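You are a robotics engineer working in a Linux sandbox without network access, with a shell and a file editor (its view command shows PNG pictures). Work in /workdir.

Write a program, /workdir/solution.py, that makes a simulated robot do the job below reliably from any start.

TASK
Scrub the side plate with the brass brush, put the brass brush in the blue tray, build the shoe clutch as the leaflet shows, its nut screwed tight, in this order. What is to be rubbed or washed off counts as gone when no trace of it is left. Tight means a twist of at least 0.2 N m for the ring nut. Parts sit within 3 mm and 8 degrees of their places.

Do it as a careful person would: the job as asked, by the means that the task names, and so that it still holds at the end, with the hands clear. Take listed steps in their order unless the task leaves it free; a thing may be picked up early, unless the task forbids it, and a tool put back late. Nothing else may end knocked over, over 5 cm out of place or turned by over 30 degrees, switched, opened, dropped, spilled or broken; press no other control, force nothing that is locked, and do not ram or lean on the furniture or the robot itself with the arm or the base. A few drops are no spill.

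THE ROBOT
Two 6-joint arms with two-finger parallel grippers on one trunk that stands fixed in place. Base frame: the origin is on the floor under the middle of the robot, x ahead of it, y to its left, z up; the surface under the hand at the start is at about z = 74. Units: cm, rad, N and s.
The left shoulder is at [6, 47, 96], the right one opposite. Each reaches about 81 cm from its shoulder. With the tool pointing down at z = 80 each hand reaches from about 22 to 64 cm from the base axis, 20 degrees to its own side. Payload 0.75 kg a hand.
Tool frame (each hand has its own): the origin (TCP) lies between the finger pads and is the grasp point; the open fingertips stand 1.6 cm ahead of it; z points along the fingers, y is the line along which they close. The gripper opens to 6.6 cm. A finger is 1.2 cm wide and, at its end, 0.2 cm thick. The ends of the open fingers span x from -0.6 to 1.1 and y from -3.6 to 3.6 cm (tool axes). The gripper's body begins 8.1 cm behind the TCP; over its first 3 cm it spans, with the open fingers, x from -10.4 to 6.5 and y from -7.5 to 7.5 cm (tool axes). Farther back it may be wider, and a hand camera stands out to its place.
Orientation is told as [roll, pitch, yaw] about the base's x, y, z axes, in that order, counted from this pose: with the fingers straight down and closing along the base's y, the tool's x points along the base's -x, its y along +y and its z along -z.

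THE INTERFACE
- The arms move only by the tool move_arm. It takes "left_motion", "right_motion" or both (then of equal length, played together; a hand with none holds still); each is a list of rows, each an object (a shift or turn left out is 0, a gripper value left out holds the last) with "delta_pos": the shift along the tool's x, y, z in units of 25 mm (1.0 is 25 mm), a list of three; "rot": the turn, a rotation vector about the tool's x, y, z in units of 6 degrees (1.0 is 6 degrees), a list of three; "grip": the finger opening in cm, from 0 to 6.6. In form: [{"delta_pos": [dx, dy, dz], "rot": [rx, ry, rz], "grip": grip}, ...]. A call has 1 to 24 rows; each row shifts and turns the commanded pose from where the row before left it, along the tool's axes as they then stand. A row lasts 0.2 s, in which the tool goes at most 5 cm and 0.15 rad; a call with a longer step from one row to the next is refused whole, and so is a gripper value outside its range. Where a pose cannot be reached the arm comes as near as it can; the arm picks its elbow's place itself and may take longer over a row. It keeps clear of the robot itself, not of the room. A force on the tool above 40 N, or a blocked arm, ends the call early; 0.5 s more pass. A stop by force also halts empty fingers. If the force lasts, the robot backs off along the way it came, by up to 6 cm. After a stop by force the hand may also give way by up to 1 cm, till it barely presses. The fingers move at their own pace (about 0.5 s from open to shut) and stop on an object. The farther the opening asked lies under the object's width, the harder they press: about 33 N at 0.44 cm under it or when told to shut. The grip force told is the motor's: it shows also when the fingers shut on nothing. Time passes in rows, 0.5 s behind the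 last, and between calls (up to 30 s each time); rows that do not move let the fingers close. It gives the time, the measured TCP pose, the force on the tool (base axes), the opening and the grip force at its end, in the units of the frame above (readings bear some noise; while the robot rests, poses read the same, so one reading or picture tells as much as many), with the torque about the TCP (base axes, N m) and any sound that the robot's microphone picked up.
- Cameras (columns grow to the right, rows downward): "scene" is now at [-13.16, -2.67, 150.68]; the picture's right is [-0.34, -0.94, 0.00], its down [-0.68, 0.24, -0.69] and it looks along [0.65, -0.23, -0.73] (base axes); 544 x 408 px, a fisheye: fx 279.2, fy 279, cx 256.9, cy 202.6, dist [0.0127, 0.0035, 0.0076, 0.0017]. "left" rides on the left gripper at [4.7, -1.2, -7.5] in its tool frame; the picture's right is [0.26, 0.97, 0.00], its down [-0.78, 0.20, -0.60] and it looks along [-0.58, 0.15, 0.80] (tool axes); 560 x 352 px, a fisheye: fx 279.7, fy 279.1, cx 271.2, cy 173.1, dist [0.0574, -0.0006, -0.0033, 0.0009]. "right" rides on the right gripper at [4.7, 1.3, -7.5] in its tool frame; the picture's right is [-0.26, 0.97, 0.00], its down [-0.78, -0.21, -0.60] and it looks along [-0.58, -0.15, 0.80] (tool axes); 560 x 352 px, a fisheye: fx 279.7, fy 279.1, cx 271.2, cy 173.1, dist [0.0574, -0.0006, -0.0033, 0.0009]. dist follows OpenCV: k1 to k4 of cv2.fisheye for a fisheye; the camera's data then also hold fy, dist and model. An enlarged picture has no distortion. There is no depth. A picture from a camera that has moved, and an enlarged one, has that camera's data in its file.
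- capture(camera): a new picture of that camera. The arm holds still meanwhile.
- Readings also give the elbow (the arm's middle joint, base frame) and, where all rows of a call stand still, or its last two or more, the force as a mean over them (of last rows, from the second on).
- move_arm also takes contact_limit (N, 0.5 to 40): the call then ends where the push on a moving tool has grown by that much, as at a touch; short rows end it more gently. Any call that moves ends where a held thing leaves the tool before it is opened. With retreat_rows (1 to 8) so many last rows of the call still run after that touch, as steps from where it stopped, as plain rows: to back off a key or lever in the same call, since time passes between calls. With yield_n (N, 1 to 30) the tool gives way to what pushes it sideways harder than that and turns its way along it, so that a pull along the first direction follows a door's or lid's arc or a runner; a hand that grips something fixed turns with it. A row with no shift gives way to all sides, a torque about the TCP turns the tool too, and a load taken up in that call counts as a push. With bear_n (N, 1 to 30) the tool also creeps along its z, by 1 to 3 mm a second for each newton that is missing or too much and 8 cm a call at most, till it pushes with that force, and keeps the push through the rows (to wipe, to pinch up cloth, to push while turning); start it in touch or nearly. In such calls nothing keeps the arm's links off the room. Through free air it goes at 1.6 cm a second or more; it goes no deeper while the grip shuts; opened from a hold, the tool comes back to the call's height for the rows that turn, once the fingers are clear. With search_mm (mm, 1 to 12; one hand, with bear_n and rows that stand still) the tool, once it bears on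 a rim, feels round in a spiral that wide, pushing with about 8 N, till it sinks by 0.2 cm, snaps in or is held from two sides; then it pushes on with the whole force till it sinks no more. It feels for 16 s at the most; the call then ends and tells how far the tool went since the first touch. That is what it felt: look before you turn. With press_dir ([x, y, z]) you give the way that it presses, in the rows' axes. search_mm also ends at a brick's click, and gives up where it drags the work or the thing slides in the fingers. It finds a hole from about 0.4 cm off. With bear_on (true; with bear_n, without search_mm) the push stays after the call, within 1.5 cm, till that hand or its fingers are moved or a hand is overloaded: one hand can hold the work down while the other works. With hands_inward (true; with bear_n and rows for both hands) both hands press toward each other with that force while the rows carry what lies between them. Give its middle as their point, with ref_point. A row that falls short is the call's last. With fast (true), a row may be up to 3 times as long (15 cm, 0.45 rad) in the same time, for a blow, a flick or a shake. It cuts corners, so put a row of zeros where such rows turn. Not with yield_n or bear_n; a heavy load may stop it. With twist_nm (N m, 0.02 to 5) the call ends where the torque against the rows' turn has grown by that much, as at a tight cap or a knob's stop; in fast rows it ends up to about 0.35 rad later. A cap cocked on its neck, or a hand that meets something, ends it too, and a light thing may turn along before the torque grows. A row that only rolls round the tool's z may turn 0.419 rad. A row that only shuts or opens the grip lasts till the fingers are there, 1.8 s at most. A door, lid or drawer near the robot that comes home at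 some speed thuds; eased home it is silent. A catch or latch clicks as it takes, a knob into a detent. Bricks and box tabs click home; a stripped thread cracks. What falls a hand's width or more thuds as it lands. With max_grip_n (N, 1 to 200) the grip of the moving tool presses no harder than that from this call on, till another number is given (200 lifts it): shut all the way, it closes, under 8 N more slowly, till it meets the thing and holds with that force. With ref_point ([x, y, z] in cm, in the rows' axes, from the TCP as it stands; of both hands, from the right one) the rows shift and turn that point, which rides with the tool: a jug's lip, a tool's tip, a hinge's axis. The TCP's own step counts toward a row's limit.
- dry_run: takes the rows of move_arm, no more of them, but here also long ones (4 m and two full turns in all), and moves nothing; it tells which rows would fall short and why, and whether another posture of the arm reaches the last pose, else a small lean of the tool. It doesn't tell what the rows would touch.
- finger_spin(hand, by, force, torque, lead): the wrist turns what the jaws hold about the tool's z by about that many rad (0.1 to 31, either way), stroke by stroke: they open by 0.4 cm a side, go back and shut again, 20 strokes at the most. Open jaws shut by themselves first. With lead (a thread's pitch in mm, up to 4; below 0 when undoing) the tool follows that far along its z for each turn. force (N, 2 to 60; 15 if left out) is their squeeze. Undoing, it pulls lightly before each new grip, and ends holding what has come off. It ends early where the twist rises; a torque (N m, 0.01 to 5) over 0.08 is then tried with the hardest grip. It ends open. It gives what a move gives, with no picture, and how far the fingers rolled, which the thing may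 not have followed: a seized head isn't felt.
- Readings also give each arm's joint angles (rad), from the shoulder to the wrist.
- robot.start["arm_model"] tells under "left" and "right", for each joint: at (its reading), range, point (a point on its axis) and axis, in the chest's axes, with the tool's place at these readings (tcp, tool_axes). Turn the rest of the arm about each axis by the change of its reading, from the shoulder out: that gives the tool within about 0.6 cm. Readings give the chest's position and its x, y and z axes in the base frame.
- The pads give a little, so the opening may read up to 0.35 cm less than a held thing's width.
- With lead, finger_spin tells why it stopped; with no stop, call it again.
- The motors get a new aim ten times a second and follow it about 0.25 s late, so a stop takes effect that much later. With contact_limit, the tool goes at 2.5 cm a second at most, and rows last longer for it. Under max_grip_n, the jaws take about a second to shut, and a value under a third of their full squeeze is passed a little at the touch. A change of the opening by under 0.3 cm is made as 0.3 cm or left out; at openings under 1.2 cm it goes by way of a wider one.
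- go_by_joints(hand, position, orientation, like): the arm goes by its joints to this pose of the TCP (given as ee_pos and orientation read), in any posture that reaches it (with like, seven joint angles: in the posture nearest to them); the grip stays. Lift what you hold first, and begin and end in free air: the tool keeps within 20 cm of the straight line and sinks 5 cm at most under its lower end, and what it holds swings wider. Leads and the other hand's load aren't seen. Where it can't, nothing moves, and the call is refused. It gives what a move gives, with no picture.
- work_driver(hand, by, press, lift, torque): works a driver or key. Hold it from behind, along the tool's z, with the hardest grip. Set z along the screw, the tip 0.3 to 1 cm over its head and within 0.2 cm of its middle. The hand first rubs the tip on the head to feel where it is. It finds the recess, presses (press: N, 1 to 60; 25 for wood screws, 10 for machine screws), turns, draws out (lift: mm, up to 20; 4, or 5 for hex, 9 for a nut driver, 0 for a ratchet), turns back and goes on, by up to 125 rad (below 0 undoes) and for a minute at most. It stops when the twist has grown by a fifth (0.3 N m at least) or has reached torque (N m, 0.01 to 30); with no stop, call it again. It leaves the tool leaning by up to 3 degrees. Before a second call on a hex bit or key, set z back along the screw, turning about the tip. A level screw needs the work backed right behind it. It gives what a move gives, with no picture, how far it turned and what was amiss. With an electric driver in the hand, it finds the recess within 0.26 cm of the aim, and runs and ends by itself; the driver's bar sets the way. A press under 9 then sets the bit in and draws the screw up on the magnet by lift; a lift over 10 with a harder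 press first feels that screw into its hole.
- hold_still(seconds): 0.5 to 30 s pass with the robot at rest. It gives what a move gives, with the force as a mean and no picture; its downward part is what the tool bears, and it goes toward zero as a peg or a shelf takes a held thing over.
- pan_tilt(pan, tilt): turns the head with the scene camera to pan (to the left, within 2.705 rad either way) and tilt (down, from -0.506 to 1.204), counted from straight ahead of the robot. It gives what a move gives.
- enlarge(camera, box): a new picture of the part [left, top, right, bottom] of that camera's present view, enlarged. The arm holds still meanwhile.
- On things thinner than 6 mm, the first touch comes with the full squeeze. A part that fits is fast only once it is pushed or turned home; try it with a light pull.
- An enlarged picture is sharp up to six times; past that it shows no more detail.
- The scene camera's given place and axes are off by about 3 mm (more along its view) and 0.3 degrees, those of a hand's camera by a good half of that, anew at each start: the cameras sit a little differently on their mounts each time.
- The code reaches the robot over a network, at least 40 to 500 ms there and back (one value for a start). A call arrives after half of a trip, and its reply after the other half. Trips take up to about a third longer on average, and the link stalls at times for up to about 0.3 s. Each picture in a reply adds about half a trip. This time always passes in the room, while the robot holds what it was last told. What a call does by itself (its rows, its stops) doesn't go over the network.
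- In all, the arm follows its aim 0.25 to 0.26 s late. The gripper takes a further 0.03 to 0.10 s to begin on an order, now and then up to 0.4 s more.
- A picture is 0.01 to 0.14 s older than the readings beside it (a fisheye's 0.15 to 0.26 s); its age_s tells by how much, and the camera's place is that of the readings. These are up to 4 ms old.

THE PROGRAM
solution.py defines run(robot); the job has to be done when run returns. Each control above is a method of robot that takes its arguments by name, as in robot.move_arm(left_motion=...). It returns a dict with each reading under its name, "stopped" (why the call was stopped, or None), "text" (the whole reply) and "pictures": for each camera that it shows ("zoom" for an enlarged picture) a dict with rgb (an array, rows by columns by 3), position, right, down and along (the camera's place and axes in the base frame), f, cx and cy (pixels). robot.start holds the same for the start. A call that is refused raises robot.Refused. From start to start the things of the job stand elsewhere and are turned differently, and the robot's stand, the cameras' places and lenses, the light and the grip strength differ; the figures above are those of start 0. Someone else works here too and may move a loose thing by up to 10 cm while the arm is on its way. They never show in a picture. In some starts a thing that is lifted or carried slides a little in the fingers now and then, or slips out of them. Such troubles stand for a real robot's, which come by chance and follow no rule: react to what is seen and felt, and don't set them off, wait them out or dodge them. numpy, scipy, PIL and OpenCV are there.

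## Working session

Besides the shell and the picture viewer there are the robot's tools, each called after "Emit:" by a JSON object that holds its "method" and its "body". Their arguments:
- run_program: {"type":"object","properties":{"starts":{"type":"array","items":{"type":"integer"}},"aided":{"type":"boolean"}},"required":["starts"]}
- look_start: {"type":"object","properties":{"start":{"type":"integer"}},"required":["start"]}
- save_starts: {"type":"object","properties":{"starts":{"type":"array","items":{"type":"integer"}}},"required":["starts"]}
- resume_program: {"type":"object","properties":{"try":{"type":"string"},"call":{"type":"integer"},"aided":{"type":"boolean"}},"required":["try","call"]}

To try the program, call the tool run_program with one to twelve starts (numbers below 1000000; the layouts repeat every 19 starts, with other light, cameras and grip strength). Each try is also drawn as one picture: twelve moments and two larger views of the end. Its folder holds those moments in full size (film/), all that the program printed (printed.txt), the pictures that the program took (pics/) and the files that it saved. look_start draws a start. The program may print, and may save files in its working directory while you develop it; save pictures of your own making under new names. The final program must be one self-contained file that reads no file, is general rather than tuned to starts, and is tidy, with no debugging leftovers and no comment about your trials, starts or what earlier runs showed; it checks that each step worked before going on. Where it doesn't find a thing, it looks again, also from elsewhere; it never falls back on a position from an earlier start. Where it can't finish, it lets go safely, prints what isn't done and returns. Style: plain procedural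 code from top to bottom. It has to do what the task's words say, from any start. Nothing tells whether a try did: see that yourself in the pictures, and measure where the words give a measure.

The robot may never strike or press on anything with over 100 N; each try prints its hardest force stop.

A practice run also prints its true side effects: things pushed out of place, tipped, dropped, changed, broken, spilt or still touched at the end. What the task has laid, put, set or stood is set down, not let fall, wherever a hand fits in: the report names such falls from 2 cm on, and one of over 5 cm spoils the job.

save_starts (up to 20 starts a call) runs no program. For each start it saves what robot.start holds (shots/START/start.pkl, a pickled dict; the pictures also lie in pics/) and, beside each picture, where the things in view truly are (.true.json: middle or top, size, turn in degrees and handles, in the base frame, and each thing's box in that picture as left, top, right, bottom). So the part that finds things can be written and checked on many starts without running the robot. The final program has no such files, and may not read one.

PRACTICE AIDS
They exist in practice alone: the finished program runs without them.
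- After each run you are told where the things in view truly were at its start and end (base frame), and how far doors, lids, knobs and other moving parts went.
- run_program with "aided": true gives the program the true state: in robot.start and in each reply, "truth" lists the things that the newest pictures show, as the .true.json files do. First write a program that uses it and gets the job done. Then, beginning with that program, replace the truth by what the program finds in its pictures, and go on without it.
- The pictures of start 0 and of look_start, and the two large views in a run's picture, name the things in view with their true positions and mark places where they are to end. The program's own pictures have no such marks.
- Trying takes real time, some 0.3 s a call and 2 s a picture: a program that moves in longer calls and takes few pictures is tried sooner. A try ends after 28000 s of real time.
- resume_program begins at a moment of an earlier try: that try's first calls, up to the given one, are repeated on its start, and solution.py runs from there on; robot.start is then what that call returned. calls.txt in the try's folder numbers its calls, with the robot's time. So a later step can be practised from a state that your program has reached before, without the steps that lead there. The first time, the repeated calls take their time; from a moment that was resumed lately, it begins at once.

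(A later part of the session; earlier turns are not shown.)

```bash
cd /workdir && cat src/i_build.py
```

```text
# ---------------------------------------------------------------- building the clutch

SHAFT_STEP, THREAD_PITCH, NUT_OPENING = 8.04, 0.175, 4.6
TIGHT = 0.2  # N m


def at_height(goal, z):
    return raised_by(goal, pose_of("holder")[2, 3] + z - goal[2, 3])


def misfit(name, goal):
    """How far beside and how far above their places the holes of a part are, at the worst."""
    holes = HOLES[world[name][0]["name"]]
    error = apply(pose_of(name), holes) - apply(goal, holes)
    return norm(error[:, :2], axis=1).max(), error[:, 2].max()


def hover(robot, hand, goal, look, tolerance):
    """Bring the load to a pose in free air, correcting by sight till its holes are in line."""
    for _ in range(5):
        settle(robot, hand, load_to(hand, goal))
        look()
        if misfit(arms[hand]["holds"], goal)[0] < tolerance:
            break


def sink(robot, hand, goal, look):
    """Lower the load straight down, then if need be toward the goal and harder. Gives whether it went down."""
    name = arms[hand]["holds"]
    for harder in (False, True):
        above = (pose_of(name) - goal)[2, 3]
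        aim = raised_by(goal, max(above - 0.9, -0.3)) if harder else raised_by(pose_of(name), -above)
        follow(robot, hand, straight(tool_pose(hand), load_to(hand, aim), 0.35))
        look()
        if misfit(name, goal)[1] < 0.3:
            return True
    return False


def slip_over(robot, hand, goal, top, depth, look, tolerance=0.07):
    """Bring the holes of the load over pins that end at height top, and so deep onto them."""
    for _ in range(4):
        hover(robot, hand, at_height(goal, top + 0.4), look, tolerance)
        if sink(robot, hand, at_height(goal, top - depth), look):
            return
        follow(robot, hand, [raised_by(tool_pose(hand), 0.5)])
    raise Failed(f"the {arms[hand]['holds']} does not go on")


def approach_holder(robot, hand, goal):
    travel(robot, hand, viewpoint(hand, load_to(hand, goal)))
    look_at(robot, hand, "holder", 2.5)
    travel(robot, hand, load_to(hand, goal))
    look_at(robot, hand, "holder", 0.8)


def check_seat(robot, hand, name, seat):
    """Look whether a part that was let go lies in its seat, and count it as built if so."""
    count_as_built(name, seat)
    picture = hand_picture(robot, hand, middle_of("holder"), 7)
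    seen, _ = fit(picture, world["holder"][0], [pose_of("holder")], 0.8, (), (0.5, 0.05))
    count_as_loose(name)
    picture = seen_from(picture, pose_of("holder") @ inverse(seen) @ camera_pose(picture))
    world[name] = (LOOSE[name], see_thing(picture, hand, name, 0.8))
    beside, above = misfit(name, seat)
    if beside > 0.2 or not -0.5 < above < 0.2:
        raise Failed(f"the {name} lies {beside:.1f} cm beside and {above:.1f} cm above its seat")
    count_as_built(name, seat)


def fit_shoe(robot, name):
    hand, goal = fetch(robot, name, [raised_by(seat, 0.6) for seat in seats_for(name)], GRASPS["shoe"], 3.0)

    def look():
        look_at(robot, hand, "holder")

    approach_holder(robot, hand, at_height(goal, PIN_TOP + 1.3))
    slip_over(robot, hand, goal, PIN_TOP, 0.7, look)
    if not any(sink(robot, hand, goal, look) or tries and misfit(name, goal)[0] < 0.12 for tries in range(3)):
        raise Failed(f"the {name} does not go on its second pin")
    let_go(robot, hand, 0.7)
    check_seat(robot, hand, name, at_height(goal, DISC_TOP))


def fit_plate(robot):
    """Bring the tipped plate over the shaft and onto the pin beside the fingers; let go, it drops on the others."""
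    hand, seat = fetch(robot, "plate", [on_holder(SHAFT_TOP + 1, a) for a in (0, 120, 240)], GRASPS["plate"], 0.5)
    outward = unit(apply(seat @ inverse(arms[hand]["in_hand"]), TIP) * [1, 1, 0] - seat[:3, 3] * [1, 1, 0])
    pin = max(apply(seat, HOLES["plate"]), key=lambda hole: hole @ outward)
    goal = turned_about(seat, pin, rad(PLATE_TIP) * np.cross(UP, outward))

    def look():
        look_at(robot, hand, "holder")

    approach_holder(robot, hand, at_height(goal, SHAFT_TOP + 1.5))
    hover(robot, hand, at_height(goal, SHAFT_TOP + 0.8), look, 0.3)
    go(robot, hand, load_to(hand, at_height(goal, PIN_TOP + 2)))
    look()
    slip_over(robot, hand, goal, PIN_TOP + (goal - seat)[2, 3], 0.5, look)
    let_go(robot, hand, 0.7)
    check_seat(robot, hand, "plate", at_height(seat, PLATE_SEAT))


def fit_drum(robot):
    """The drum hides the shaft from the hand that holds it, so the other hand watches from the side.

    The arm cannot raise it out there, so it comes from above and from the shoulder's side, and only sinks."""
    hand, goal = fetch(robot, "drum", [on_holder(DRUM_SEAT, a) for a in range(0, 360, 10)], GRASPS["drum"], 9.0)
    watcher, inward = other(hand), polar(-1, np.degrees(bearing(hand, goal[:3, 3])))

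    def look(reach=0.6):
        check_load(hand)
        picture = hand_picture(robot, watcher, middle_of("drum"), 9)
        arms[hand]["in_hand"] = inverse(tool_pose(hand)) @ see_thing(picture, watcher, "drum", reach)
        carry_along(hand)

    def over_shaft(short, height):
        return load_to(hand, shifted(at_height(goal, SHAFT_TOP + height), short * inward))

    stations = [] if is_on_shaft("drum") else [(0.7, 3.0), (0.2, 2.0), (0, 1.2), (0, 0.6)]
    if stations:
        travel(robot, hand, over_shaft(2.5, 4.0))
    aim_camera(robot, watcher, middle_of("holder") + 3 * UP, rad(20), 29)
    for reach in (3.0, 0.4):
        look_at(robot, watcher, "holder", reach)
    look(2.5 if stations else 1.0)
    for short, height in stations:
        go(robot, hand, over_shaft(short, height))
        look(0.9)
    for z in (SHAFT_TOP - 1.0, SHAFT_STEP - 1.0, DRUM_SEAT + 1.8, DRUM_SEAT):
        if (pose_of("drum") - at_height(goal, z))[2, 3] > 0 and not any(sink(robot, hand, at_height(goal, z), look) for _ in range(4)):
            break
    if not is_on_shaft("drum"):
        raise Failed("the drum does not go on")
    let_go(robot, hand)
    check_seat(robot, watcher, "drum", goal)


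def fit_nut(robot):
    """Set the nut on the end of the shaft, till it rests on the thread.

    Its faces look alike, but only one takes the thread; upside down, it slides on down to the drum."""
    if is_on_shaft("nut") and middle_of("nut")[2] < on_holder(THREAD_TOP)[2, 3]:
        world["nut"] = (NUT, posed_at(NUT, middle_of("nut"), OVERTURNED))
        done.add("finding the nut's top")
    either_way = "finding the nut's top" not in done and lean_of(pose_of("nut")) > rad(60)
    ways = (UPRIGHT, OVERTURNED) if either_way else (UPRIGHT,)
    goals = [on_holder(THREAD_TOP + NUT_HEIGHT / 2, a) @ posed_at(NUT, O, way) for a in range(0, 360, 10) for way in ways]
    hand, goal = fetch(robot, "nut", goals, GRASPS["nut"], 2.5)
    if goal[2, 2] < 0:
        flip = posed_at(NUT, NUT["middle"], OVERTURNED)
        goal, arms[hand]["in_hand"] = goal @ flip, arms[hand]["in_hand"] @ flip
        carry_along(hand)

    def look():
        look_at(robot, hand, "holder")

    approach_holder(robot, hand, at_height(goal, SHAFT_TOP + 1.6))
    slip_over(robot, hand, goal, SHAFT_TOP, 0.7, look)
    let_go(robot, hand)
    check_seat(robot, hand, "nut", goal)


def fit_next_part(robot):
    wanted = [name for name in LOOSE if name not in built and seats_for(name)]
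    name = min(wanted, key=lambda name: norm(middle_of(name) - middle_of("holder")) if name in world else np.inf)
    search_for(robot, name)
    if name in SHOES and name not in built:
        fit_shoe(robot, name)
    elif name not in built:
        {"plate": fit_plate, "drum": fit_drum, "nut": fit_nut}[name](robot)


def best_stroke(nut):
    """The hand and grasp with the most room to turn the nut, and four yaws of the nut along their stroke."""
    yaws, strokes = rad(np.arange(-270, 270, 3)), []
    poses = np.array([frame(nut[:3, 3], rot_z(yaw)) for yaw in yaws])
    things = things_near(nut[:3, 3], 30, but=["nut"])
    for hand, (grasp, _, _) in itertools.product(HANDS, pinches(0.5 * UP, polar(1, 0), 0, (33, 40, 45, 50, 55))):
        fingers, body = hand_gaps(poses @ grasp, OPEN, things)
        elbow = joints_for(hand, as_read(hand, poses @ grasp))[:, 2]
        free = (joint_room(hand, poses @ grasp) > 0.03) & (elbow > 0.6) & (fingers > 0.2) & (body > 1.5)
        for is_free, run in itertools.groupby(range(len(yaws)), free.__getitem__):
            run = yaws[list(run)]
            if is_free and len(run) > 5:
                stations = run.mean() + min(np.ptp(run), rad(96)) * np.linspace(0.5, -0.5, 4)
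                strokes.append((min(len(run), 50) - 10 * grasp[2, 2] - 10 * (grasp[2, 0] > 0), hand, grasp, stations))
    if not strokes:
        raise Failed("no hand can turn the nut")
    return max(strokes, key=lambda stroke: stroke[0])[1:]


def turn_nut_down(robot, heights):
    """Turn the nut stroke by stroke about its own axis, noting its height, till the pads slip on it at its seat.

    Gives by how much the twist has grown there."""
    hand, grasp, yaws = best_stroke(on_holder(NUT_SEAT))
    arm, errors = arms[hand], {}

    def tool(yaw, rise=0.0):
        return frame(on_holder(heights[-1] + rise)[:3, 3], rot_z(yaw)) @ grasp

    def swing(stations, rise):
        """The way round the nut by these yaws; the arm's error differs from one to the next."""
        marks, path = [arm["read"] @ inverse(grasp)], []
        for yaw in stations:
            arm.update(errors.get(yaw, {}))
            marks.append(as_read(hand, tool(yaw, rise)) @ inverse(grasp))
        for start, end in zip(marks, marks[1:]):
            count = rows_between(start, end, swing=0.135)
            path += [as_true(hand, between(start, end, k / count) @ grasp) for k in range(1, count + 1)]
        return path

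    def look(yaw, reach):
        """Note the arm's error at a yaw; a change of it means that the holder has crept, and holds for all yaws."""
        picture = look_at(robot, hand, "holder", reach)
        if yaw in errors:
            creep = arm["offset"] - errors[yaw]["offset"]
            errors.update({key: dict(error, offset=error["offset"] + creep) for key, error in errors.items()})
        errors[yaw] = dict(offset=arm["offset"], twist=arm["twist"])
        return picture

    def measure(picture, span):
        """How much higher than expected the nut is seen."""
        found = fit_above(picture, NUT, on_holder(heights[-1]), np.arange(-span, span + 0.01, 0.025))
        return found[0] if found else 0.0

    park(robot, other(hand))
    travel(robot, hand, backed_off(tool(yaws[0]), 3.5), NUT_OPENING)
    look_at(robot, hand, "holder", 2.5)
    go(robot, hand, tool(yaws[0], 0.9))
    rises = []
    for yaw in yaws:
        move(robot, hand, swing([yaw], 0.9))
        rises.append(measure(look(yaw, 1.5), 1.2))
    if heights[-1] > THREAD_TOP - 0.15 and abs(np.median(rises)) > 0.5:
        raise Failed("the nut does not rest on the thread")
    heights[-1] = max(heights[-1] + np.median(rises), NUT_SEAT)
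    twists, growth, stations, turned, misses = [], [], yaws, 0.0, 0
    while len(growth) < 16 and not (len(growth) > 5 and min(growth[-4:]) > 0.22):
        move(robot, hand, swing(stations[::-1][1:], 0.0))
        heights[-1] = max(heights[-1] + 0.5 * measure(look(stations[0], 0.9), 0.3), NUT_SEAT)
        for _ in range(3):
            if norm((tool_pose(hand) - tool(stations[0]))[:3, 3]) > 0.2:
                follow(robot, hand, [tool(stations[0])])
                look(stations[0], 0.6)
        set_grip(robot, hand, 0)
        if 2.2 < arm["width"] < 3.1:
            advance = THREAD_PITCH * np.ptp(stations) / (2 * np.pi)
            follow(robot, hand, swing(stations[1:], -advance - 0.05))
            turned, twist = turned + advance, arm["torque"][2]
            heights.append(max(heights[-1] - advance, NUT_SEAT))
            world["nut"] = (NUT, on_holder(heights[-1]))
            if heights[-1] < NUT_SEAT + 0.3 and twists:
                growth.append(twist - np.median(twists))
            else:
                twists.append(twist)
        else:
            misses += 1
        set_grip(robot, hand, NUT_OPENING)
        if misses > 3:
            raise Failed("the fingers miss the nut")
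        if turned > 2.5 or turned > 0.5 and heights[-1] > THREAD_TOP - 0.2:
            raise Failed("the nut does not come down the thread")
        stations = yaws[2:] if growth and growth[-1] > 0.13 and heights[-1] < NUT_SEAT + 0.15 else yaws
    let_go(robot, hand, 0.4)
    return np.median(growth[-5:])


def screw_nut(robot):
    """While it is turned the nut counts as loose; after a trouble it stays so unless it has taken the thread."""
    heights = [built["nut"][1][2, 3]]
    count_as_loose("nut")
    try:
        if turn_nut_down(robot, heights) < TIGHT:
            doubts.append("the nut is down on the drum, but the twist was not felt to grow enough")
        done.add("tightening")
    finally:
        if heights[-1] < THREAD_TOP - 0.2:
            count_as_built("nut", on_holder(heights[-1]))
```

```bash
cd /workdir && cat src/g_hands.py
```

```text
# ---------------------------------------------------------------- looking, taking and putting down

CLEAR_ENOUGH = {"shoe": 0.55, "nut": 0.5, "plate": 0.45, "drum": 0.45, "holder": 0.36, "brush": 0.42, "tray": 0.35}


def hand_camera(hand):
    return seen_from(arms[hand]["lens"], tool_pose(hand) @ arms[hand]["mount"])


def behind_fingers(picture, hand):
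    return dict(picture, mask=painted(picture, apply(tool_pose(hand), finger_points(arms[hand]["width"])), 4))


def behind_load(picture, hand):
    """The picture without what a held plate covers, which is too thin to stop a line of sight by its shape."""
    pieces = apply(pose_of("plate"), PLATE_PIECES) if arms[hand]["holds"] == "plate" else []
    return dict(picture, mask=picture["mask"] | painted(picture, pieces, 2))


def hand_picture(robot, hand, point, radius):
    return behind_fingers(zoom(robot, hand, hand_camera(hand), point, radius), hand)


def see_thing(picture, hand, name, reach):
    """Where a thing that lies within reach of its expected place appears in a hand's picture.

    From close by only a piece of the brush shows, too little to tell how it is turned."""
    (thing, pose), middle = world[name], middle_of(name)
    others = things_near(middle, thing["radius"], but=[name, "board", "surroundings"]) + [hand_as_thing(other(hand))]
    nearer = unit(picture["position"] - middle) * min(reach / 2, 1.2)
    slack, turns = (1.0, 0.1), [O, *(pose[:3, k] * rad(a) for k in range("hulls" in thing, 3) for a in (6, -6))]
    if thing is BRUSH and reach < 1:
        slack, turns = (1.0, 0.002), [O]
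    best = fit(picture, thing, [shifted(pose, k * nearer) for k in ((-1, 0, 1) if reach > 1 else (0,))], reach, others, slack)
    if best[1] < 0.6 or "hulls" in thing:
        guesses = [shifted(turned_about(pose, middle, vector), k * nearer) for vector in turns for k in (-1, 0, 1)]
        again = fit(picture, thing, guesses, reach + 1.2, others, slack, 12 if "hulls" in thing else 6)
        best = max(best, again, key=lambda found: found[1] - 0.05 * abs(apply(found[0], thing["middle"]) - middle)[2])
    if best[1] < CLEAR_ENOUGH[thing["name"]] and reach >= 2 and "hulls" not in thing:
        guesses = [shifted(turned_about(pose, middle, chance.normal(0, 0.08, 3)), chance.normal(0, 1.5, 3)) for _ in range(80)]
        again = fit(picture, thing, guesses, reach, others, slack, 10)
        best = again if again[1] > 0.6 else best
    as_expected = norm(apply(best[0], thing["middle"]) - middle) < 0.8
    if best[1] < CLEAR_ENOUGH[thing["name"]] * (0.7 if as_expected and reach < 1 else 1):
        raise Failed(f"the {name} is not where it was seen")
    return best[0]


def see_load(picture, hand):
    """Find how the held thing lies in the hand; it may have slid, or swung about the pads."""
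    check_load(hand)
    arm = arms[hand]
    thing, view = world[arm["holds"]][0], seen_from(picture, arm["mount"])
    slack = (0.3, 0.1, 0.3, 0.02, 0.25, 0.03) if thing is BRUSH else (0.4, 0.2, 0.4, 0.1, 0.25, 0.15)
    best = fit(view, thing, [arm["in_hand"]], 0.4, (), slack)
    if best[1] < 0.6:
        guesses = [turned_about(arm["in_hand"], TIP, rad([0, swing, spin]))
                   for swing in range(-36, 37, 9) for spin in ((0,) if thing is BRUSH else (-10, 0, 10))]
        best = max(best, fit(view, thing, guesses, 1.0, (), slack, 5), key=lambda found: found[1] - 0.05 * (found is not best))
    if best[1] < 0.35:
        raise Failed(f"the {arm['holds']} is not clear to see in the {hand} hand")
    arm["in_hand"] = best[0]
    carry_along(hand)


def look_at_load(robot, hand):
    name = arms[hand]["holds"]
    point = (middle_of(name) + apply(tool_pose(hand), TIP)) / 2
    see_load(hand_picture(robot, hand, point, world[name][0]["radius"] + 1.5), hand)


def look_at(robot, hand, fixture, reach=0.4):
    """Find where the hand truly is by a thing that stands still, and how its load lies in it. Gives the picture."""
    load = arms[hand]["holds"]
    picture = hand_picture(robot, hand, (middle_of(fixture) + middle_of(load or fixture)) / 2, 9)
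    if load:
        see_load(picture, hand)
    seen = see_thing(behind_load(picture, hand), hand, fixture, reach)
    if fixture == "plate":
        seen = turned_about(seen, seen[:3, 3], (yaw_of(pose_of(fixture)) - yaw_of(seen)) * UP)
    correct_hand(hand, pose_of(fixture) @ inverse(seen) @ tool_pose(hand))
    return seen_from(picture, tool_pose(hand) @ arms[hand]["mount"])


def viewpoint(hand, tool):
    """A pose drawn back till the hand and its load are well clear, and to the side if the load hides the holder."""
    arm, points = arms[hand], hand_points(hand)
    away, things = unit(0.35 * UP - (tool @ arm["mount"])[:3, 2]), things_near(tool[:3, 3], 25, but=[arm["holds"]])
    view, choices = behind_load(behind_fingers(hand_camera(hand), hand), hand), []
    for aside in itertools.product(range(-6, 7, 3), range(-6, 7, 3), [0]):
        poses = [shifted(tool, distance * away + aside) for distance in range(3, 13)]
        pose = next((pose for pose in poses if gap_to(things, apply(pose, points)).min() > 2), poses[-1])
        shown, at_most = (len(visible_edges(seen_from(camera, pose @ arm["mount"]), *world["holder"])) for camera in (view, arm["lens"]))
        choices.append((shown / max(at_most, 1) - 0.03 * norm(aside) + 5 * min(joint_room(hand, pose), 0), pose))
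    return max(choices, key=lambda choice: choice[0])[1]


def go(robot, hand, tool, opening=None):
    move(robot, hand, straight(tool_pose(hand), tool), opening)


def load_to(hand, pose):
    """The tool pose that brings the load to a pose, if the arm can get there."""
    tool = pose @ inverse(arms[hand]["in_hand"])
    if joint_room(hand, tool) < -0.1:
        raise Failed(f"the {arms[hand]['holds']} lies so in the hand that its place is out of reach")
    return tool


def close_on(robot, hand, name, grasp):
    """Bring the fingers around a thing by sight, and shut them on it."""
    arm, thing = arms[hand], world[name][0]

    def look(reach):
        point = (middle_of(name) + apply(pose_of(name) @ grasp["pose"], TIP)) / 2
        seen = see_thing(hand_picture(robot, hand, point, thing["radius"] + reach + 1), hand, name, reach)
        if hand_with(name):
            correct_hand(hand, pose_of(name) @ inverse(seen) @ tool_pose(hand))
        else:
            too_high = apply(seen, thing["middle"])[2] - middle_of(name)[2]
            if abs(too_high - arm["offset"][2]) > 2.2:
                raise Failed(f"the {name} is not where it was seen")
            world[name] = (thing, raised_by(seen, -too_high))
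            correct_hand(hand, raised_by(tool_pose(hand), -too_high))
        return pose_of(name) @ grasp["pose"]

    arm["tried"].append(pose_of(name) @ grasp["pose"])
    travel(robot, hand, backed_off(pose_of(name) @ grasp["pose"], STAND_OFF), opening_for(grasp["width"]))
    go(robot, hand, backed_off(look(2.5), 2.2))
    tool = look(0.7)
    for _ in range(3):
        follow(robot, hand, straight(tool_pose(hand), tool))
        tool = look(0.5)
        beside, above = norm((tool_pose(hand) - tool)[:2, 3]), (tool_pose(hand) - tool)[2, 3]
        if beside < 0.3 and -0.25 < above < 0.1:
            break
    if norm((tool_pose(hand) - tool)[:3, 3]) > 0.9:
        raise Failed(f"the fingers do not get around the {name}")
    in_hand, expected = inverse(tool_pose(hand)) @ pose_of(name), inverse(grasp["pose"])
    slide = (in_hand - expected)[:3, 3] * [1, 0, 1]
    if grasp["dip"]:
        follow(robot, hand, straight(tool_pose(hand), shifted(tool, -grasp["dip"] * pose_of(name)[:3, 2]), 0.3))
    set_grip(robot, hand, 0)
    if not -0.7 < arm["width"] - grasp["width"] < 0.4:
        raise Failed(f"the fingers shut to {arm['width']:.1f} cm on the {name}")
    arm.update(holds=name, taken_at=tool, in_hand=shifted(inverse(grasp["held"]), slide))


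def is_on_shaft(name):
    beside, above = norm((middle_of(name) - middle_of("holder"))[:2]), (pose_of(name) - pose_of("holder"))[2, 3]
    return beside < 1.0 and above < SHAFT_TOP + 0.3


def drag_nearer(robot, hand):
    """Slide the drum along what it stands on, past the other things, till the shoulder can raise it."""
    start, tool, points = pose_of("drum")[:3, 3], tool_pose(hand), hand_points(hand)
    things, heading, ways = things_near(O, np.inf, but=["drum"]), bearing(hand, start), []
    for distance, angle in itertools.product(range(2, 17, 2), range(-75, 76, 15)):
        spot = start - polar(distance, np.degrees(heading) + angle)
        end = shifted(turned_about(tool, start, (bearing(hand, spot) - heading) * UP), spot - start)
        x, y, z = apply(inverse(pose_of("board")), spot)
        if (x > -17 if z < -0.6 else abs(x) < 13 and abs(y) < 23) and joint_room(hand, end) > 0:
            path = straight(tool, end)
            gap = gap_to(things, placed(np.array(path), points) + 0.9 * UP).min()
            ways.append((3 * min(gap, 0.8) - 0.3 * max(strain(hand, end) + 2, 0) - 0.02 * distance, path))
    if ways:
        follow(robot, hand, max(ways, key=lambda way: way[0])[1])
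    if strain(hand, tool_pose(hand)) > 3:
        raise Failed(f"the drum stands too far out for the {hand} arm to raise it")


def lift_clear(robot, hand):
    """Lift the load straight up, and off the pins or the shaft if it is on them."""
    if arms[hand]["holds"] == "drum" and not bears_drum(hand) and strain(hand, tool_pose(hand)) > 0:
        drag_nearer(robot, hand)
    thing, pose = world[arms[hand]["holds"]]
    rise, tool = 4.0 if thing is DRUM else 2.5, tool_pose(hand)
    if norm((pose - pose_of("holder"))[:2, 3]) < 2.5:
        top = pose_of("holder")[2, 3] + (PIN_TOP if thing is SHOE else SHAFT_TOP)
        rise = max(1.0, top + rise / 2 - apply(pose, thing["skin"])[:, 2].min())
    move(robot, hand, [raised_by(tool, height) for height in (0.2, 0.5, *np.linspace(0.9, rise, int(rise / 0.8) + 1))])


def take(robot, hand, name, grasp):
    """Grasp a thing and lift it; the drum is too heavy to be drawn off the shaft again."""
    park(robot, other(hand))
    close_on(robot, hand, name, grasp)
    if not (name == "drum" and is_on_shaft(name)):
        lift_clear(robot, hand)
        look_at_load(robot, hand)


def let_go(robot, hand, play=1.4):
    """Open the fingers by so much and draw them back."""
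    arm = arms[hand]
    arm["holds"] = None
    set_grip(robot, hand, arm["width"] + play)
    away = [raised_by(backed_off(tool_pose(hand), back), 0.5) for back in (3.5, 2.0, 0.5)]
    follow(robot, hand, straight(tool_pose(hand), next((pose for pose in away if joint_room(hand, pose) > -0.1), away[-1])))


def put_down(robot, hand, pose):
    """Set the load down in a pose, aiming lower till the soft arm shows that it rests."""
    arm = arms[hand]
    travel(robot, hand, raised_by(pose, 2.5) @ inverse(arm["in_hand"]))
    with contextlib.suppress(Failed):
        look_at_load(robot, hand)
    go(robot, hand, raised_by(pose, 1.2) @ inverse(arm["in_hand"]))
    for depth in (0.5, 1.1):
        aim = raised_by(pose, -depth) @ inverse(arm["in_hand"])
        if not follow(robot, hand, straight(tool_pose(hand), aim, 0.5)) or (tool_pose(hand) - aim)[2, 3] > 0.25:
            break
    check_load(hand)
    world[arm["holds"]] = (world[arm["holds"]][0], pose)
    let_go(robot, hand)


def set_aside(robot, hand):
    """Put the load upright on a free spot, or else back where it was taken."""
    arm, name = arms[hand], arms[hand]["holds"]
    spots, grasp = free_spots(name), grasp_table([[(inverse(arm["in_hand"]), arm["width"], 0.0)]])
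    way = 0.01 * norm(spots[:, :3, 3] - (pose_of(name)[:3, 3] + apply(pose_of("board"), [-8, 0, 0])) / 2, axis=1)
    if bears_drum(hand) and strain(hand, tool_pose(hand)) > 0:
        shoulder = joints_for(hand, as_read(hand, raised_by(spots, 2.5) @ grasp["pose"][0]))[:, 1]
        way += 10 * np.maximum(joints_for(hand, arm["read"])[1] - shoulder, 0)
    best = np.argsort(way - reach_ease(hand, name, spots @ grasp["pose"][0], 3.0))[:60]
    merit, spot = max((grasp_ease(hand, name, spots[s], grasp)[0] - way[s], s) for s in best)
    back = brought_to_rest(world[name][0], arm["taken_at"] @ arm["in_hand"], -UP, things_near(O, np.inf, but=[name]))
    put_down(robot, hand, spots[spot] if merit > -0.5 else back)


def free_hand(robot, hand):
    """After a trouble, set down what a hand still holds, or else open it and draw it back."""
    arm = arms[hand]
    for _ in range(3):
        stands = arm["holds"] == "drum" and (is_on_shaft("drum") or (tool_pose(hand) - arm["taken_at"])[2, 3] < 0.8 and not bears_drum(hand))
        if arm["holds"] and not has_lost_load(hand) and not stands:
            with contextlib.suppress(Failed):
                lift_clear(robot, hand)
                return set_aside(robot, hand)
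    if arm["holds"] or not is_parked(hand):
        let_go(robot, hand, 0.8)


def hand_over(robot, name, giver, give, pose, take_grasp):
    """Pass a thing from hand to hand in the air. Gives the hand that has it."""
    take(robot, giver, name, give)
    travel(robot, giver, load_to(giver, pose))
    look_at_load(robot, giver)
    taker = other(giver)
    own_error = {key: arms[taker][key] for key in ("offset", "twist")}
    close_on(robot, taker, name, take_grasp)
    let_go(robot, giver)
    park(robot, giver)
    arms[taker].update(own_error)
    look_at_load(robot, taker)
    return taker


def aim_camera(robot, hand, point, pitch, distance):
    """Bring an empty hand to where its camera looks at a point from that far."""
    tool = frame(axes=tool_axes(bearing(hand, point), pitch))
    camera = tool @ arms[hand]["mount"]
    tool = shifted(tool, point - distance * camera[:3, 2] - camera[:3, 3])
    travel(robot, hand, raised(hand, tool, max(90, tool[2, 3] + 0.1)), OPEN)


def look_from_hand(robot, hand, point):
    """Look over the bench from above with a hand's camera, for what the head cannot see."""
    park(robot, other(hand))
    aim_camera(robot, hand, point, rad(5), 36)
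    view = (lambda place, radius: hand_picture(robot, hand, place, radius)), []
    overview = view[0](point, 40)
    with contextlib.suppress(Failed):
        correct_hand(hand, pose_of("holder") @ inverse(see_thing(overview, hand, "holder", 3.5)) @ tool_pose(hand))
        overview = seen_from(overview, tool_pose(hand) @ arms[hand]["mount"])
    return view, overview


def search_for(robot, name):
    """If the survey has missed a thing, look again: on the holder, where it was last, and from the hands."""
    if not missing([name]):
        return
    view = head_view(robot)
    find_on_holder(view, name)
    centres = [middle_of("holder") + UP] + ([apply(last_seen[name], LOOSE[name]["middle"])] if name in last_seen else [])
    for centre in centres:
        if missing([name]) and name != "brush":
            centre[2] = BOARD_Z + (5 if norm((centre - middle_of("holder"))[:2]) < 5 else 1)
            find_at(view, [name], [centre] + [centre + polar(3.5, a) for a in range(0, 360, 60)])
    for (x, y), hand in itertools.product(((9, 0), (9, 20), (-8, 12)), HANDS):
        if missing([name]):
            side = np.sign(SHOULDERS[hand][1])
            find_loose(*look_from_hand(robot, hand, apply(pose_of("board"), [x, side * y, 1])))
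    if missing([name]):
        raise Failed(f"the {name} is nowhere to be seen")


def fetch(robot, name, goals, grasps, rise, hands=HANDS):
    """Get a thing into a hand that can bring it to one of the goals. Gives that hand and goal."""
    for _ in range(4):
        merit, hand, grasp, pose, is_goal = plan_move(name, goals, grasps, rise, hands)
        if merit < -0.1 and world[name][0]["name"] in GRASPS_FOR_PASSING:
            other_merit, moves, goal = plan_hand_over(name, goals, grasps, rise, hands)
            if other_merit > max(merit, -0.7):
                hand = hand_over(robot, name, *moves)
                if goal is not None:
                    return hand, goal
                set_aside(robot, hand)
                continue
        if merit < -1:
            raise Failed(f"no hand can take the {name} where it is to go")
        take(robot, hand, name, grasp)
        if is_goal:
            arms[hand]["tried"].append(pose @ grasp["pose"])
            return hand, pose
        put_down(robot, hand, pose)
    raise Failed(f"the {name} was set down and taken again to no avail")
```

```bash
cd /workdir && cat src/f_plan.py
```

```text
# ---------------------------------------------------------------- choosing grasps and ways
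# A grasp is the tool's pose in the thing's frame before and after it shuts, the width between the pads, and a cost.

TIP = np.array([0.28, 0.0, 1.66])  # the middle between the fingertips, in the tool's frame
STAND_OFF = 4.5
BRISTLES = np.array([6.35, 0.0, 0.0])
chance = np.random.default_rng(0)


def finger_points(opening):
    """Points on the two fingers, in the tool's frame."""
    points = []
    for back in (0, 0.5, 1.1, 1.8, 2.5, 3.1, 3.7, 4.3, 4.9, 5.7, 6.6):
        xs = np.linspace(-0.205 - 0.36 * back, 0.757 + 0.21 * back, 3 + int(0.7 * back))
        points += [(x, opening / 2 + min(0.29 + 0.42 * back, 2.8), TIP[2] - back) for x in xs]
        points += [(x, opening / 2 + 0.02 + 0.096 * back, TIP[2] - back) for x in xs[[0, -1]]]
    return np.array([points, np.array(points) * [1, -1, 1]])


def body_points():
    """Points on the gripper's body, its camera and its camera bracket."""
    boxes = [((-3, 3, 4), (-7.5, 7.5, 8), (-11, -8.1, 2)), ((-10.4, -4.8, 4), (-2.6, 2.6, 3), (-13, -8.1, 2)),
             ((4.3, 6.5, 2), (-2.6, 2.6, 3), (-11, -8.1, 2)), ((3.6, 5.6, 2), (-2.4, 2.4, 3), (-6.9, -6.9, 1)),
             ((-3.2, 2.6, 3), (-6.3, 6.3, 6), (-6.3, -6.3, 1)), ((-3.5, 3.5, 2), (-4, 4, 2), (-20, -14, 3))]
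    return np.vstack([list(itertools.product(*(np.linspace(*span) for span in box))) for box in boxes])


BODY = body_points()
PAD_CORNERS = [(-1.5, 0, -2), (-0.205, 0, 1.66), (0.757, 0, 1.66), (1.51, 0, -2)]
PAD = np.vstack([line(a, b, 0.05)[:, :3] for a, b in zip(PAD_CORNERS, PAD_CORNERS[1:])])


def placed(poses, points):
    """The same points in each of a stack of poses."""
    return np.einsum("nij,kj->nki", poses[:, :3, :3], points) + poses[:, None, :3, 3]


def hand_gaps(tools, opening, things):
    """For each tool pose, the least gap between the things and the fingers, and the body."""
    fingers = gap_to(things, placed(tools, finger_points(opening).reshape(-1, 3))).min(1)
    return fingers, gap_to(things, placed(tools, BODY)).min(1)


def pinches(point, closing, width, pitches, cost=0.0):
    """Grasps from above with the pads on either side of a point, swung about the closing line by the pitches."""
    for pitch, flip in itertools.product(rad(pitches), (1, -1)):
        z = turn(pitch * closing) @ -UP
        axes = np.c_[np.cross(flip * closing, z), flip * closing, z]
        tip = point + 0.6 * np.sin(pitch) * np.cross(UP, closing)
        yield frame(tip - axes @ TIP, axes), width, cost + 0.25 * np.sin(pitch) ** 2 + 0.1 * (axes[2, 0] > 0.1)


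def wall_pinches(angle, inner, outer, top, depth, lean, pitches, cost=0.0):
    """Grasps across a curved wall, so deep below its top, with the hand leaning outward to clear the shaft.

    The inner pad bears on the wall with both its edges, so the wall centres itself on that chord."""
    outward, ahead = polar(1, angle), polar(1, angle + 90)
    for pose, _, total in pinches(O, outward, 0, pitches, cost):
        pad = apply(pose, PAD)
        rise = top - depth - pad[:, 2].min()
        span = pad[pad[:, 2] + rise < top] @ ahead
        chord = np.sqrt(inner ** 2 - np.ptp(span) ** 2 / 4)
        pose = shifted(pose, (chord + outer) / 2 * outward - (span.min() + span.max()) / 2 * ahead + rise * UP)
        yield turned_about(pose, polar(chord, angle, top), rad(lean) * ahead), round(outer - chord, 1), total


def when_turned(way, grasps):
    """Grasps that are told for a thing turned that way, in the thing's own frame."""
    return [(frame(axes=way.T) @ pose, width, cost) for pose, width, cost in grasps]


def grasp_table(groups, dip=0.0):
    """With a dip, the fingertips go so much farther down before they shut, to bear on what the thing lies on."""
    poses, widths, costs = zip(*itertools.chain(*groups))
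    return dict(pose=np.array(poses), held=np.array(poses), width=np.array(widths), cost=np.array(costs), dip=np.full(len(costs), dip))


def with_leaning(grasps, rolls):
    """The grasps with the hand leaning across the brush by each of the rolls; as the fingers shut, the brush rolls into line."""
    tables = []
    for roll in rolls:
        poses = [turned_about(pose, apply(pose, TIP) + 0.2 * UP, [rad(roll), 0, 0]) for pose in grasps["pose"]]
        tables.append(dict(grasps, pose=np.array(poses), cost=grasps["cost"] + abs(roll) / 100))
    return joined(*tables)


def joined(*tables):
    return {key: np.concatenate([table[key] for table in tables]) for key in tables[0]}


def some(grasps, which):
    return {key: values[which] for key, values in grasps.items()}


def both_ways(*pitches):
    return sorted({sign * pitch for pitch in pitches for sign in (1, -1)})


def plate_grasps(lean):
    """The thin plate stays between the pads only if they are upright and not swung far.

    They go beside a pin, with the camera on top, from where it sees past the plate."""
    grasps = grasp_table(wall_pinches(a, 1.87, 4.8, 0.2, 0.62, lean, both_ways(pitch), abs(pitch - 28) / 14)
                         for a in range(0, 360, 4) if a % 120 > 92 for pitch in (24, 28, 32, 37, 42))
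    return some(grasps, grasps["pose"][:, 2, 0] < 0)


PLATE_LEAN, PLATE_TIP = 2, 10  # the plate is tipped to go on, so that the inner finger clears the shaft
ELBOW_BEND = {"drum": 0.35, "plate": -0.1}
SWINGS = both_ways(0, 12, 24, 33, 40, 47, 54)
ALL_ROUND = SWINGS + both_ways(60, 120, 130, 140, 150, 165, 180)
ACROSS = polar(1, 90)
GRASPS = {
    "shoe": grasp_table(wall_pinches(a, 2.443, 4.895, SHOE_HEIGHT, 0.75, 5, SWINGS, abs(a - 38) / 150) for a in range(20, 66, 9)),
    "plate": dict(plate_grasps(PLATE_LEAN), pose_at_goal=plate_grasps(PLATE_LEAN + PLATE_TIP)["pose"]),
    "drum": grasp_table(pinches(3.45 * UP, polar(1, a), 4.0, SWINGS + both_ways(60)) for a in range(0, 180, 10)),
    "nut": grasp_table(pinches(0.62 * UP, polar(1, a), 2.81, ALL_ROUND) for a in range(0, 180, 10)),
    "brush": grasp_table(pinches([x, 0, z], ACROSS, width, SWINGS, cost) for x, z, width, cost in
                         ((-5.5, 2.0, 1.6, 0.1), (-2, 2.0, 1.6, 0), (1.5, 0.9, 1.05, 0.1), (3.5, 0.9, 1.2, 0.15), (6.35, 0.8, 1.3, 0.25))),
}
SCRUBBING_GRASP = some(grasp_table([pinches(BRISTLES + 1.15 * UP, ACROSS, 1.3, [-5])]), [0])
FLAT_PLATE_GRASPS = grasp_table([wall_pinches(a, 1.87, 4.8, 0.2, 0.02, 0, SWINGS) for a in range(0, 360, 20)], 0.6)
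GRASPS_FOR_PASSING = {
    "brush": joined(with_leaning(GRASPS["brush"], both_ways(0, 14, 22, 30)),
                    with_leaning(grasp_table(when_turned(way, pinches(way @ [x, 0, 2.2] - 0.25 * UP, ACROSS, 1.7, SWINGS))
                                             for way in WAYS_TO_LIE["brush"][1:] for x in (-5.5, -2)), both_ways(0, 14, 24))),
    "shoe": grasp_table([when_turned(OVERTURNED, wall_pinches(-a, 2.443, 4.895, 0, 0.7, 0, SWINGS)) for a in (15, 38, 65)]
                        + [when_turned(way, pinches(way @ polar(3.6, a, 0.75), ACROSS, 1.5, SWINGS))
                           for way in WAYS_TO_LIE["shoe"][2:] for a in (0, 12, 65, 78)]),
}


def opening_for(width):
    return min(OPEN, width + 1.5)


def reach_ease(hand, name, tools, rise):
    """1 where the arm has room to spare at these poses, above and behind them; below 0 where it has none."""
    rooms = [joint_room(hand, poses, ELBOW_BEND.get(name, 0))
             for poses in (tools, raised_by(tools, rise), backed_off(tools, STAND_OFF))]
    most = 1 - 0.035 * np.maximum(strain(hand, tools), 0) * (name == "drum")
    return np.where(tools[..., 2, 2] < -0.45, np.minimum(np.min(rooms, 0) / 0.25, most), -9)


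def grasp_ease(hand, name, poses, grasps, rise=2.0, play=None):
    """As reach_ease, for grasps of a thing at these poses, counting also the room around the hand.

    A pose of the tool that has been tried in vain counts for less."""
    tools = poses @ grasps["pose"]
    ease = reach_ease(hand, name, tools, rise)
    for width in np.unique(grasps["width"]):
        which = np.flatnonzero((ease > -0.3) & (grasps["width"] == width))
        if len(which):
            things = things_near(tools[which, :3, 3].mean(0), 20 + np.ptp(tools[which, :3, 3], axis=0).max(), but=[name])
            opening = opening_for(width) if play is None else width + play
            fingers, body = hand_gaps(tools[which], opening, things)
            behind = hand_gaps(backed_off(tools[which], 2.0), opening, things)[0]
            ease[which] = np.min([ease[which], (np.minimum(fingers, behind) - 0.03) / 0.22, (body - 0.3) / 1.2], 0)
    for tried in arms[hand]["tried"]:
        change = inverse(tried) @ tools
        ease[(ease > 0) & (norm(change[:, :3, 3], axis=1) < 2.5) & (np.trace(change, axis1=1, axis2=2) > 3.85)] *= 0.65
    return ease


def goal_options(name, goals, grasps, rise, hands):
    """For each hand, the ease of each grasp at the goal that suits it best, and that goal's number."""
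    options, grasps = {}, dict(grasps, pose=grasps.get("pose_at_goal", grasps["pose"]))
    for hand in hands:
        eases = np.array([reach_ease(hand, name, goal @ grasps["pose"], rise) for goal in goals])
        for k in range(len(goals)):
            worthwhile = (eases[k] > -0.3) & (eases[k] >= np.sort(eases, 0)[-min(3, len(goals))])
            eases[k, ~worthwhile] = -9
            eases[k, worthwhile] = grasp_ease(hand, name, goals[k], some(grasps, worthwhile), rise, 0.15)
        options[hand] = (eases.max(0), eases.argmax(0))
    return options


def free_spots(name):
    """Upright poses of a thing on the board or on the table to its left, well clear of the other things.

    The plate can be taken well only from its posts. To be turned over, the nut is stood on its rim."""
    thing = world[name][0]
    if thing is PLATE:
        return np.array([pose_of("board") @ frame(PLATE_STAND, rot_z(rad(yaw))) for yaw in range(0, 360, 15)])
    lying = rot_y(rad(-5.5)) if thing is BRUSH else UPRIGHT
    turns = [rot_z(rad(yaw)) @ lying for yaw in range(0, 360, 90 if thing["period"] == 0 else 15)]
    if thing is NUT and lean_of(pose_of(name)) > rad(60):
        turns += [rot_z(rad(yaw)) @ rot_x(np.pi / 2) for yaw in range(0, 360, 20)]
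    lifts = [-((thing["skin"] - thing["middle"]) @ axes[2]).min() for axes in turns]
    others = things_near(O, np.inf, but=[name, "board"]) + [(dict(BOARD, boxes=BOARD["boxes"][2:]), pose_of("board"))]
    found = []
    for low, high, z in (((-15, -25), (15, 25), 0.0), ((-21, 27.5), (1, 41), TABLE_Z - BOARD_Z)):
        spots = np.array([posed_at(thing, np.array([x, y, z + lift]), axes) for x in np.arange(low[0] + 2, high[0], 2.5)
                          for y in np.arange(low[1] + 3, high[1], 2.5) for axes, lift in zip(turns, lifts)])
        points = placed(spots, thing["skin"][::1 + len(thing["skin"]) // 40])
        inside = ((points[..., :2] > low) & (points[..., :2] < high)).all((1, 2))
        points[..., 2] = 1.2
        found += list(pose_of("board") @ spots[inside][gap_to(others, apply(pose_of("board"), points[inside])).min(1) > 1.8])
    return np.array(found)


def worth(ease):
    """A lack of room counts thrice."""
    return np.minimum(ease, 3 * ease)


def plan_move(name, goals, final_grasps, rise, hands=HANDS, detours=2):
    """The next move that brings a thing to one of the goals, by way of free spots if need be.

    Gives (merit, hand, grasp, pose to bring it to, whether that is a goal)."""
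    finals = goal_options(name, goals, final_grasps, rise, hands)
    plans = [(-9, None, None, None, False)]
    for hand, (ease, goal) in finals.items():
        usable = np.flatnonzero(ease > -0.3)
        grasps, there = some(final_grasps, usable), ease[usable]
        here = grasp_ease(hand, name, pose_of(name), grasps)
        merits = worth(np.minimum(here, there)) + 0.45 * (here >= np.minimum(there, 0)) - grasps["cost"]
        plans += [(merits[k], hand, some(grasps, k), goals[goal[usable[k]]], True) for k in np.argsort(-merits)[:1]]
    if max(plan[0] for plan in plans) < (0.0 if name == "plate" else 0.95):
        plans += plans_by_spot(name, finals, final_grasps, detours)
    return max(plans, key=lambda plan: plan[0])


def plans_by_spot(name, finals, final_grasps, detours):
    """Moves that set a thing down where one of the final grasps can take it and raise it again."""
    spots, grasps = free_spots(name), FLAT_PLATE_GRASPS if name == "plate" else GRASPS[world[name][0]["name"]]
    if not len(spots):
        return []

    def best_few(hand, table, ease, per_strain=0.0):
        return [(hand, table, k, np.minimum(ease[k], 1 - per_strain * strain(hand, spots @ table["pose"][k])))
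                for k in np.argsort(table["cost"] - ease)[:24] if ease[k] > -0.2]

    def best_at_spots(options):
        merits = np.array([worth(np.minimum(ease, reach_ease(hand, name, spots @ table["pose"][k], 2.0))) - table["cost"][k]
                           for hand, table, k, ease in options])
        return merits.max(0), [options[k] for k in merits.argmax(0)]

    def merit_at(s, hand, table, k, ease):
        return worth(min(ease[s], grasp_ease(hand, name, spots[s], some(table, [k]))[0])) - table["cost"][k]

    firsts = [o for hand in HANDS for o in best_few(hand, grasps, grasp_ease(hand, name, pose_of(name), grasps))]
    seconds = [o for hand, (ease, _) in finals.items() for o in best_few(hand, final_grasps, ease, 0.25 * (name == "drum"))]
    if not (firsts and seconds):
        return []
    (first_merit, first), (second_merit, second) = best_at_spots(firsts), best_at_spots(seconds)
    way = 0.002 * norm(spots[:, :3, 3] - pose_of(name)[:3, 3], axis=1)
    plans = []
    for s in np.argsort(way - np.minimum(first_merit, second_merit) - 0.2 * (first_merit + second_merit))[:60]:
        merits, (hand, table, k, _) = (merit_at(s, *first[s]), merit_at(s, *second[s])), first[s]
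        plans.append((min(merits) + 0.1 * min(np.ptp(merits), 1) - way[s], hand, some(table, k), spots[s], False))
    if detours > 1 and max(plan[0] for plan in plans) < 0.3:
        good = [s for s in np.argsort(-second_merit)[:300:10] if merit_at(s, *second[s]) > 0.4]
        if good:
            merit, hand, grasp, spot, _ = plan_move(name, spots[good], grasps, 2.0, HANDS, 1)
            plans.append((min(merit, 1) - 0.4, hand, grasp, spot, False))
    return plans


def plan_hand_over(name, goals, final_grasps, rise, hands):
    """How one hand can take a thing that lies on its side or far off, and hold it out for the other to take the right way.

    Gives (merit, (giver, its grasp, the pose to hold the thing in, the taker's grasp), the goal for that or None)."""
    thing, plans = world[name][0], [(-9, None, None)]
    gives, plain = GRASPS_FOR_PASSING[thing["name"]], GRASPS[thing["name"]]
    points = apply(pose_of("board"), chance.uniform([-14, -14, 9], [-3, 14, 18], (4000, 3)))
    poses = np.array([posed_at(thing, *pair) for pair in zip(points, Rotation.from_quat(chance.normal(size=(4000, 4))).as_matrix())])
    things, finals = things_near(O, np.inf, but=[name]), goal_options(name, goals, final_grasps, rise, hands)

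    def holding_ease(hand, grasp):
        tools = poses @ grasp["held"]
        room = np.minimum(joint_room(hand, tools), joint_room(hand, backed_off(tools, 6)))
        own_side = 0.25 - np.sign(SHOULDERS[hand][1]) * tools[:, 1, 2]
        return np.min([room / 0.3, own_side / 0.6, (0.4 - tools[:, 2, 2]) / 0.6, np.ones(len(tools))], 0)

    def best_few(table, merits, aims):
        return [(merits[k], some(table, k), aims[k]) for k in np.argsort(-merits)[:16] if merits[k] > -0.8]

    for giver, taker in (HANDS, HANDS[::-1]):
        takes = best_few(plain, 0.6 - plain["cost"], [None] * len(plain["cost"]))
        if taker in finals:
            takes += best_few(final_grasps, finals[taker][0] + 0.2 - final_grasps["cost"], np.array(goals)[finals[taker][1]])
        eases = [holding_ease(taker, take) for _, take, _ in takes]
        for first, give, _ in best_few(gives, grasp_ease(giver, name, pose_of(name), gives) - gives["cost"], gives["cost"]):
            giving = holding_ease(giver, give) - 0.02 * (points[:, 2] - BOARD_Z)
            for (second, take, goal), ease in zip(takes, eases):
                tools = np.array([backed_off(take["pose"], distance) for distance in (0, 2, 5)])
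                fingers, body = hand_gaps(tools, opening_for(take["width"]), [(hand_shape(give["width"] + 1), give["held"])])
                apart = min(fingers.min() / 0.5, (body.min() - 0.8) / 1.5, 1)
                for s in np.argsort(-np.minimum(giving, ease))[:4 * int(apart > 0)]:
                    clear = min(gaps.min() for gaps in hand_gaps(poses[s] @ np.array([give["held"], *tools]), 4, things)) / 3
                    merits = (first, second, apart, giving[s], ease[s], min(clear, 1))
                    plans.append((0.7 * min(merits) + 0.3 * np.mean(merits), (giver, give, poses[s], take), goal))
    return max(plans, key=lambda plan: plan[0])


def raised(hand, pose, z):
    """The pose lifted to height z, and drawn toward the shoulder as far as the arm needs."""
    if z <= pose[2, 3]:
        return pose
    pose = raised_by(pose, z - pose[2, 3])
    for _ in range(20):
        if joints_for(hand, as_read(hand, pose))[2] < 0.75:
            pose = shifted(pose, polar(-0.5, np.degrees(bearing(hand, pose[:3, 3]))))
    return pose


def hand_points(hand, opening=None):
    """Points on the hand and on its load, in the tool's frame."""
    arm = arms[hand]
    load = [apply(arm["in_hand"], world[arm["holds"]][0]["skin"])] if arm["holds"] else []
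    return np.vstack([BODY, *finger_points(opening or arm["width"]), *load])


def travel(robot, hand, goal, opening=None):
    """Go to a true pose by the lowest way that keeps the hand and its load clear of everything."""
    start, points = tool_pose(hand), hand_points(hand, opening)
    things, best = things_near(O, np.inf, but=[arms[hand]["holds"]]) + [hand_as_thing(other(hand))], (-np.inf, None)
    for back, z in itertools.product((0, 9), (0, 83, 87, 91, 95, 100)):
        ends = [backed_off(end, back) if joint_room(hand, backed_off(end, back)) > 0 else end for end in (start, goal)]
        corners = [start, *(raised(hand, end, z) for end in ends), goal]
        path = [pose for a, b in zip(corners, corners[1:]) if not np.allclose(a, b) for pose in by_joints(hand, a, b)] or [goal]
        poses = np.array([start] + [between(a, b, share) for a, b in zip([start] + path, path) for share in (0.33, 0.67, 1)])
        gaps = gap_to(things, placed(poses, points)).min(1)
        wanted = np.minimum(*(gaps[end] + 0.25 * norm(poses[:, :3, 3] - poses[end, :3, 3], axis=1) for end in (0, -1)))
        climbs = np.maximum(-np.diff(joints_for(hand, as_read(hand, poses))[:, 1]), 0) * (strain(hand, poses[1:]) > 0)
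        spare = (gaps - np.minimum(wanted, 2.5)).min() - 50 * climbs.sum() * bears_drum(hand)
        best = max(best, (spare - 0.005 * z - 0.02 * back, path), key=lambda way: way[0])
        if spare > -0.3:
            break
    move(robot, hand, best[1], opening)


def is_parked(hand):
    return norm(tool_pose(hand)[:3, 3] - park_pose(hand)[:3, 3]) < 4


def park(robot, hand):
    """Take a hand out of the way. Its error holds only in part for the next place, and not at all if too large to be true."""
    arm = arms[hand]
    if not is_parked(hand):
        travel(robot, hand, park_pose(hand))
        arm["offset"] = 0.75 * arm["offset"]
    if norm(turn_vector(arm["twist"])) > rad(12) or norm(arm["offset"]) > 3:
        correct_hand(hand, arm["read"])
```

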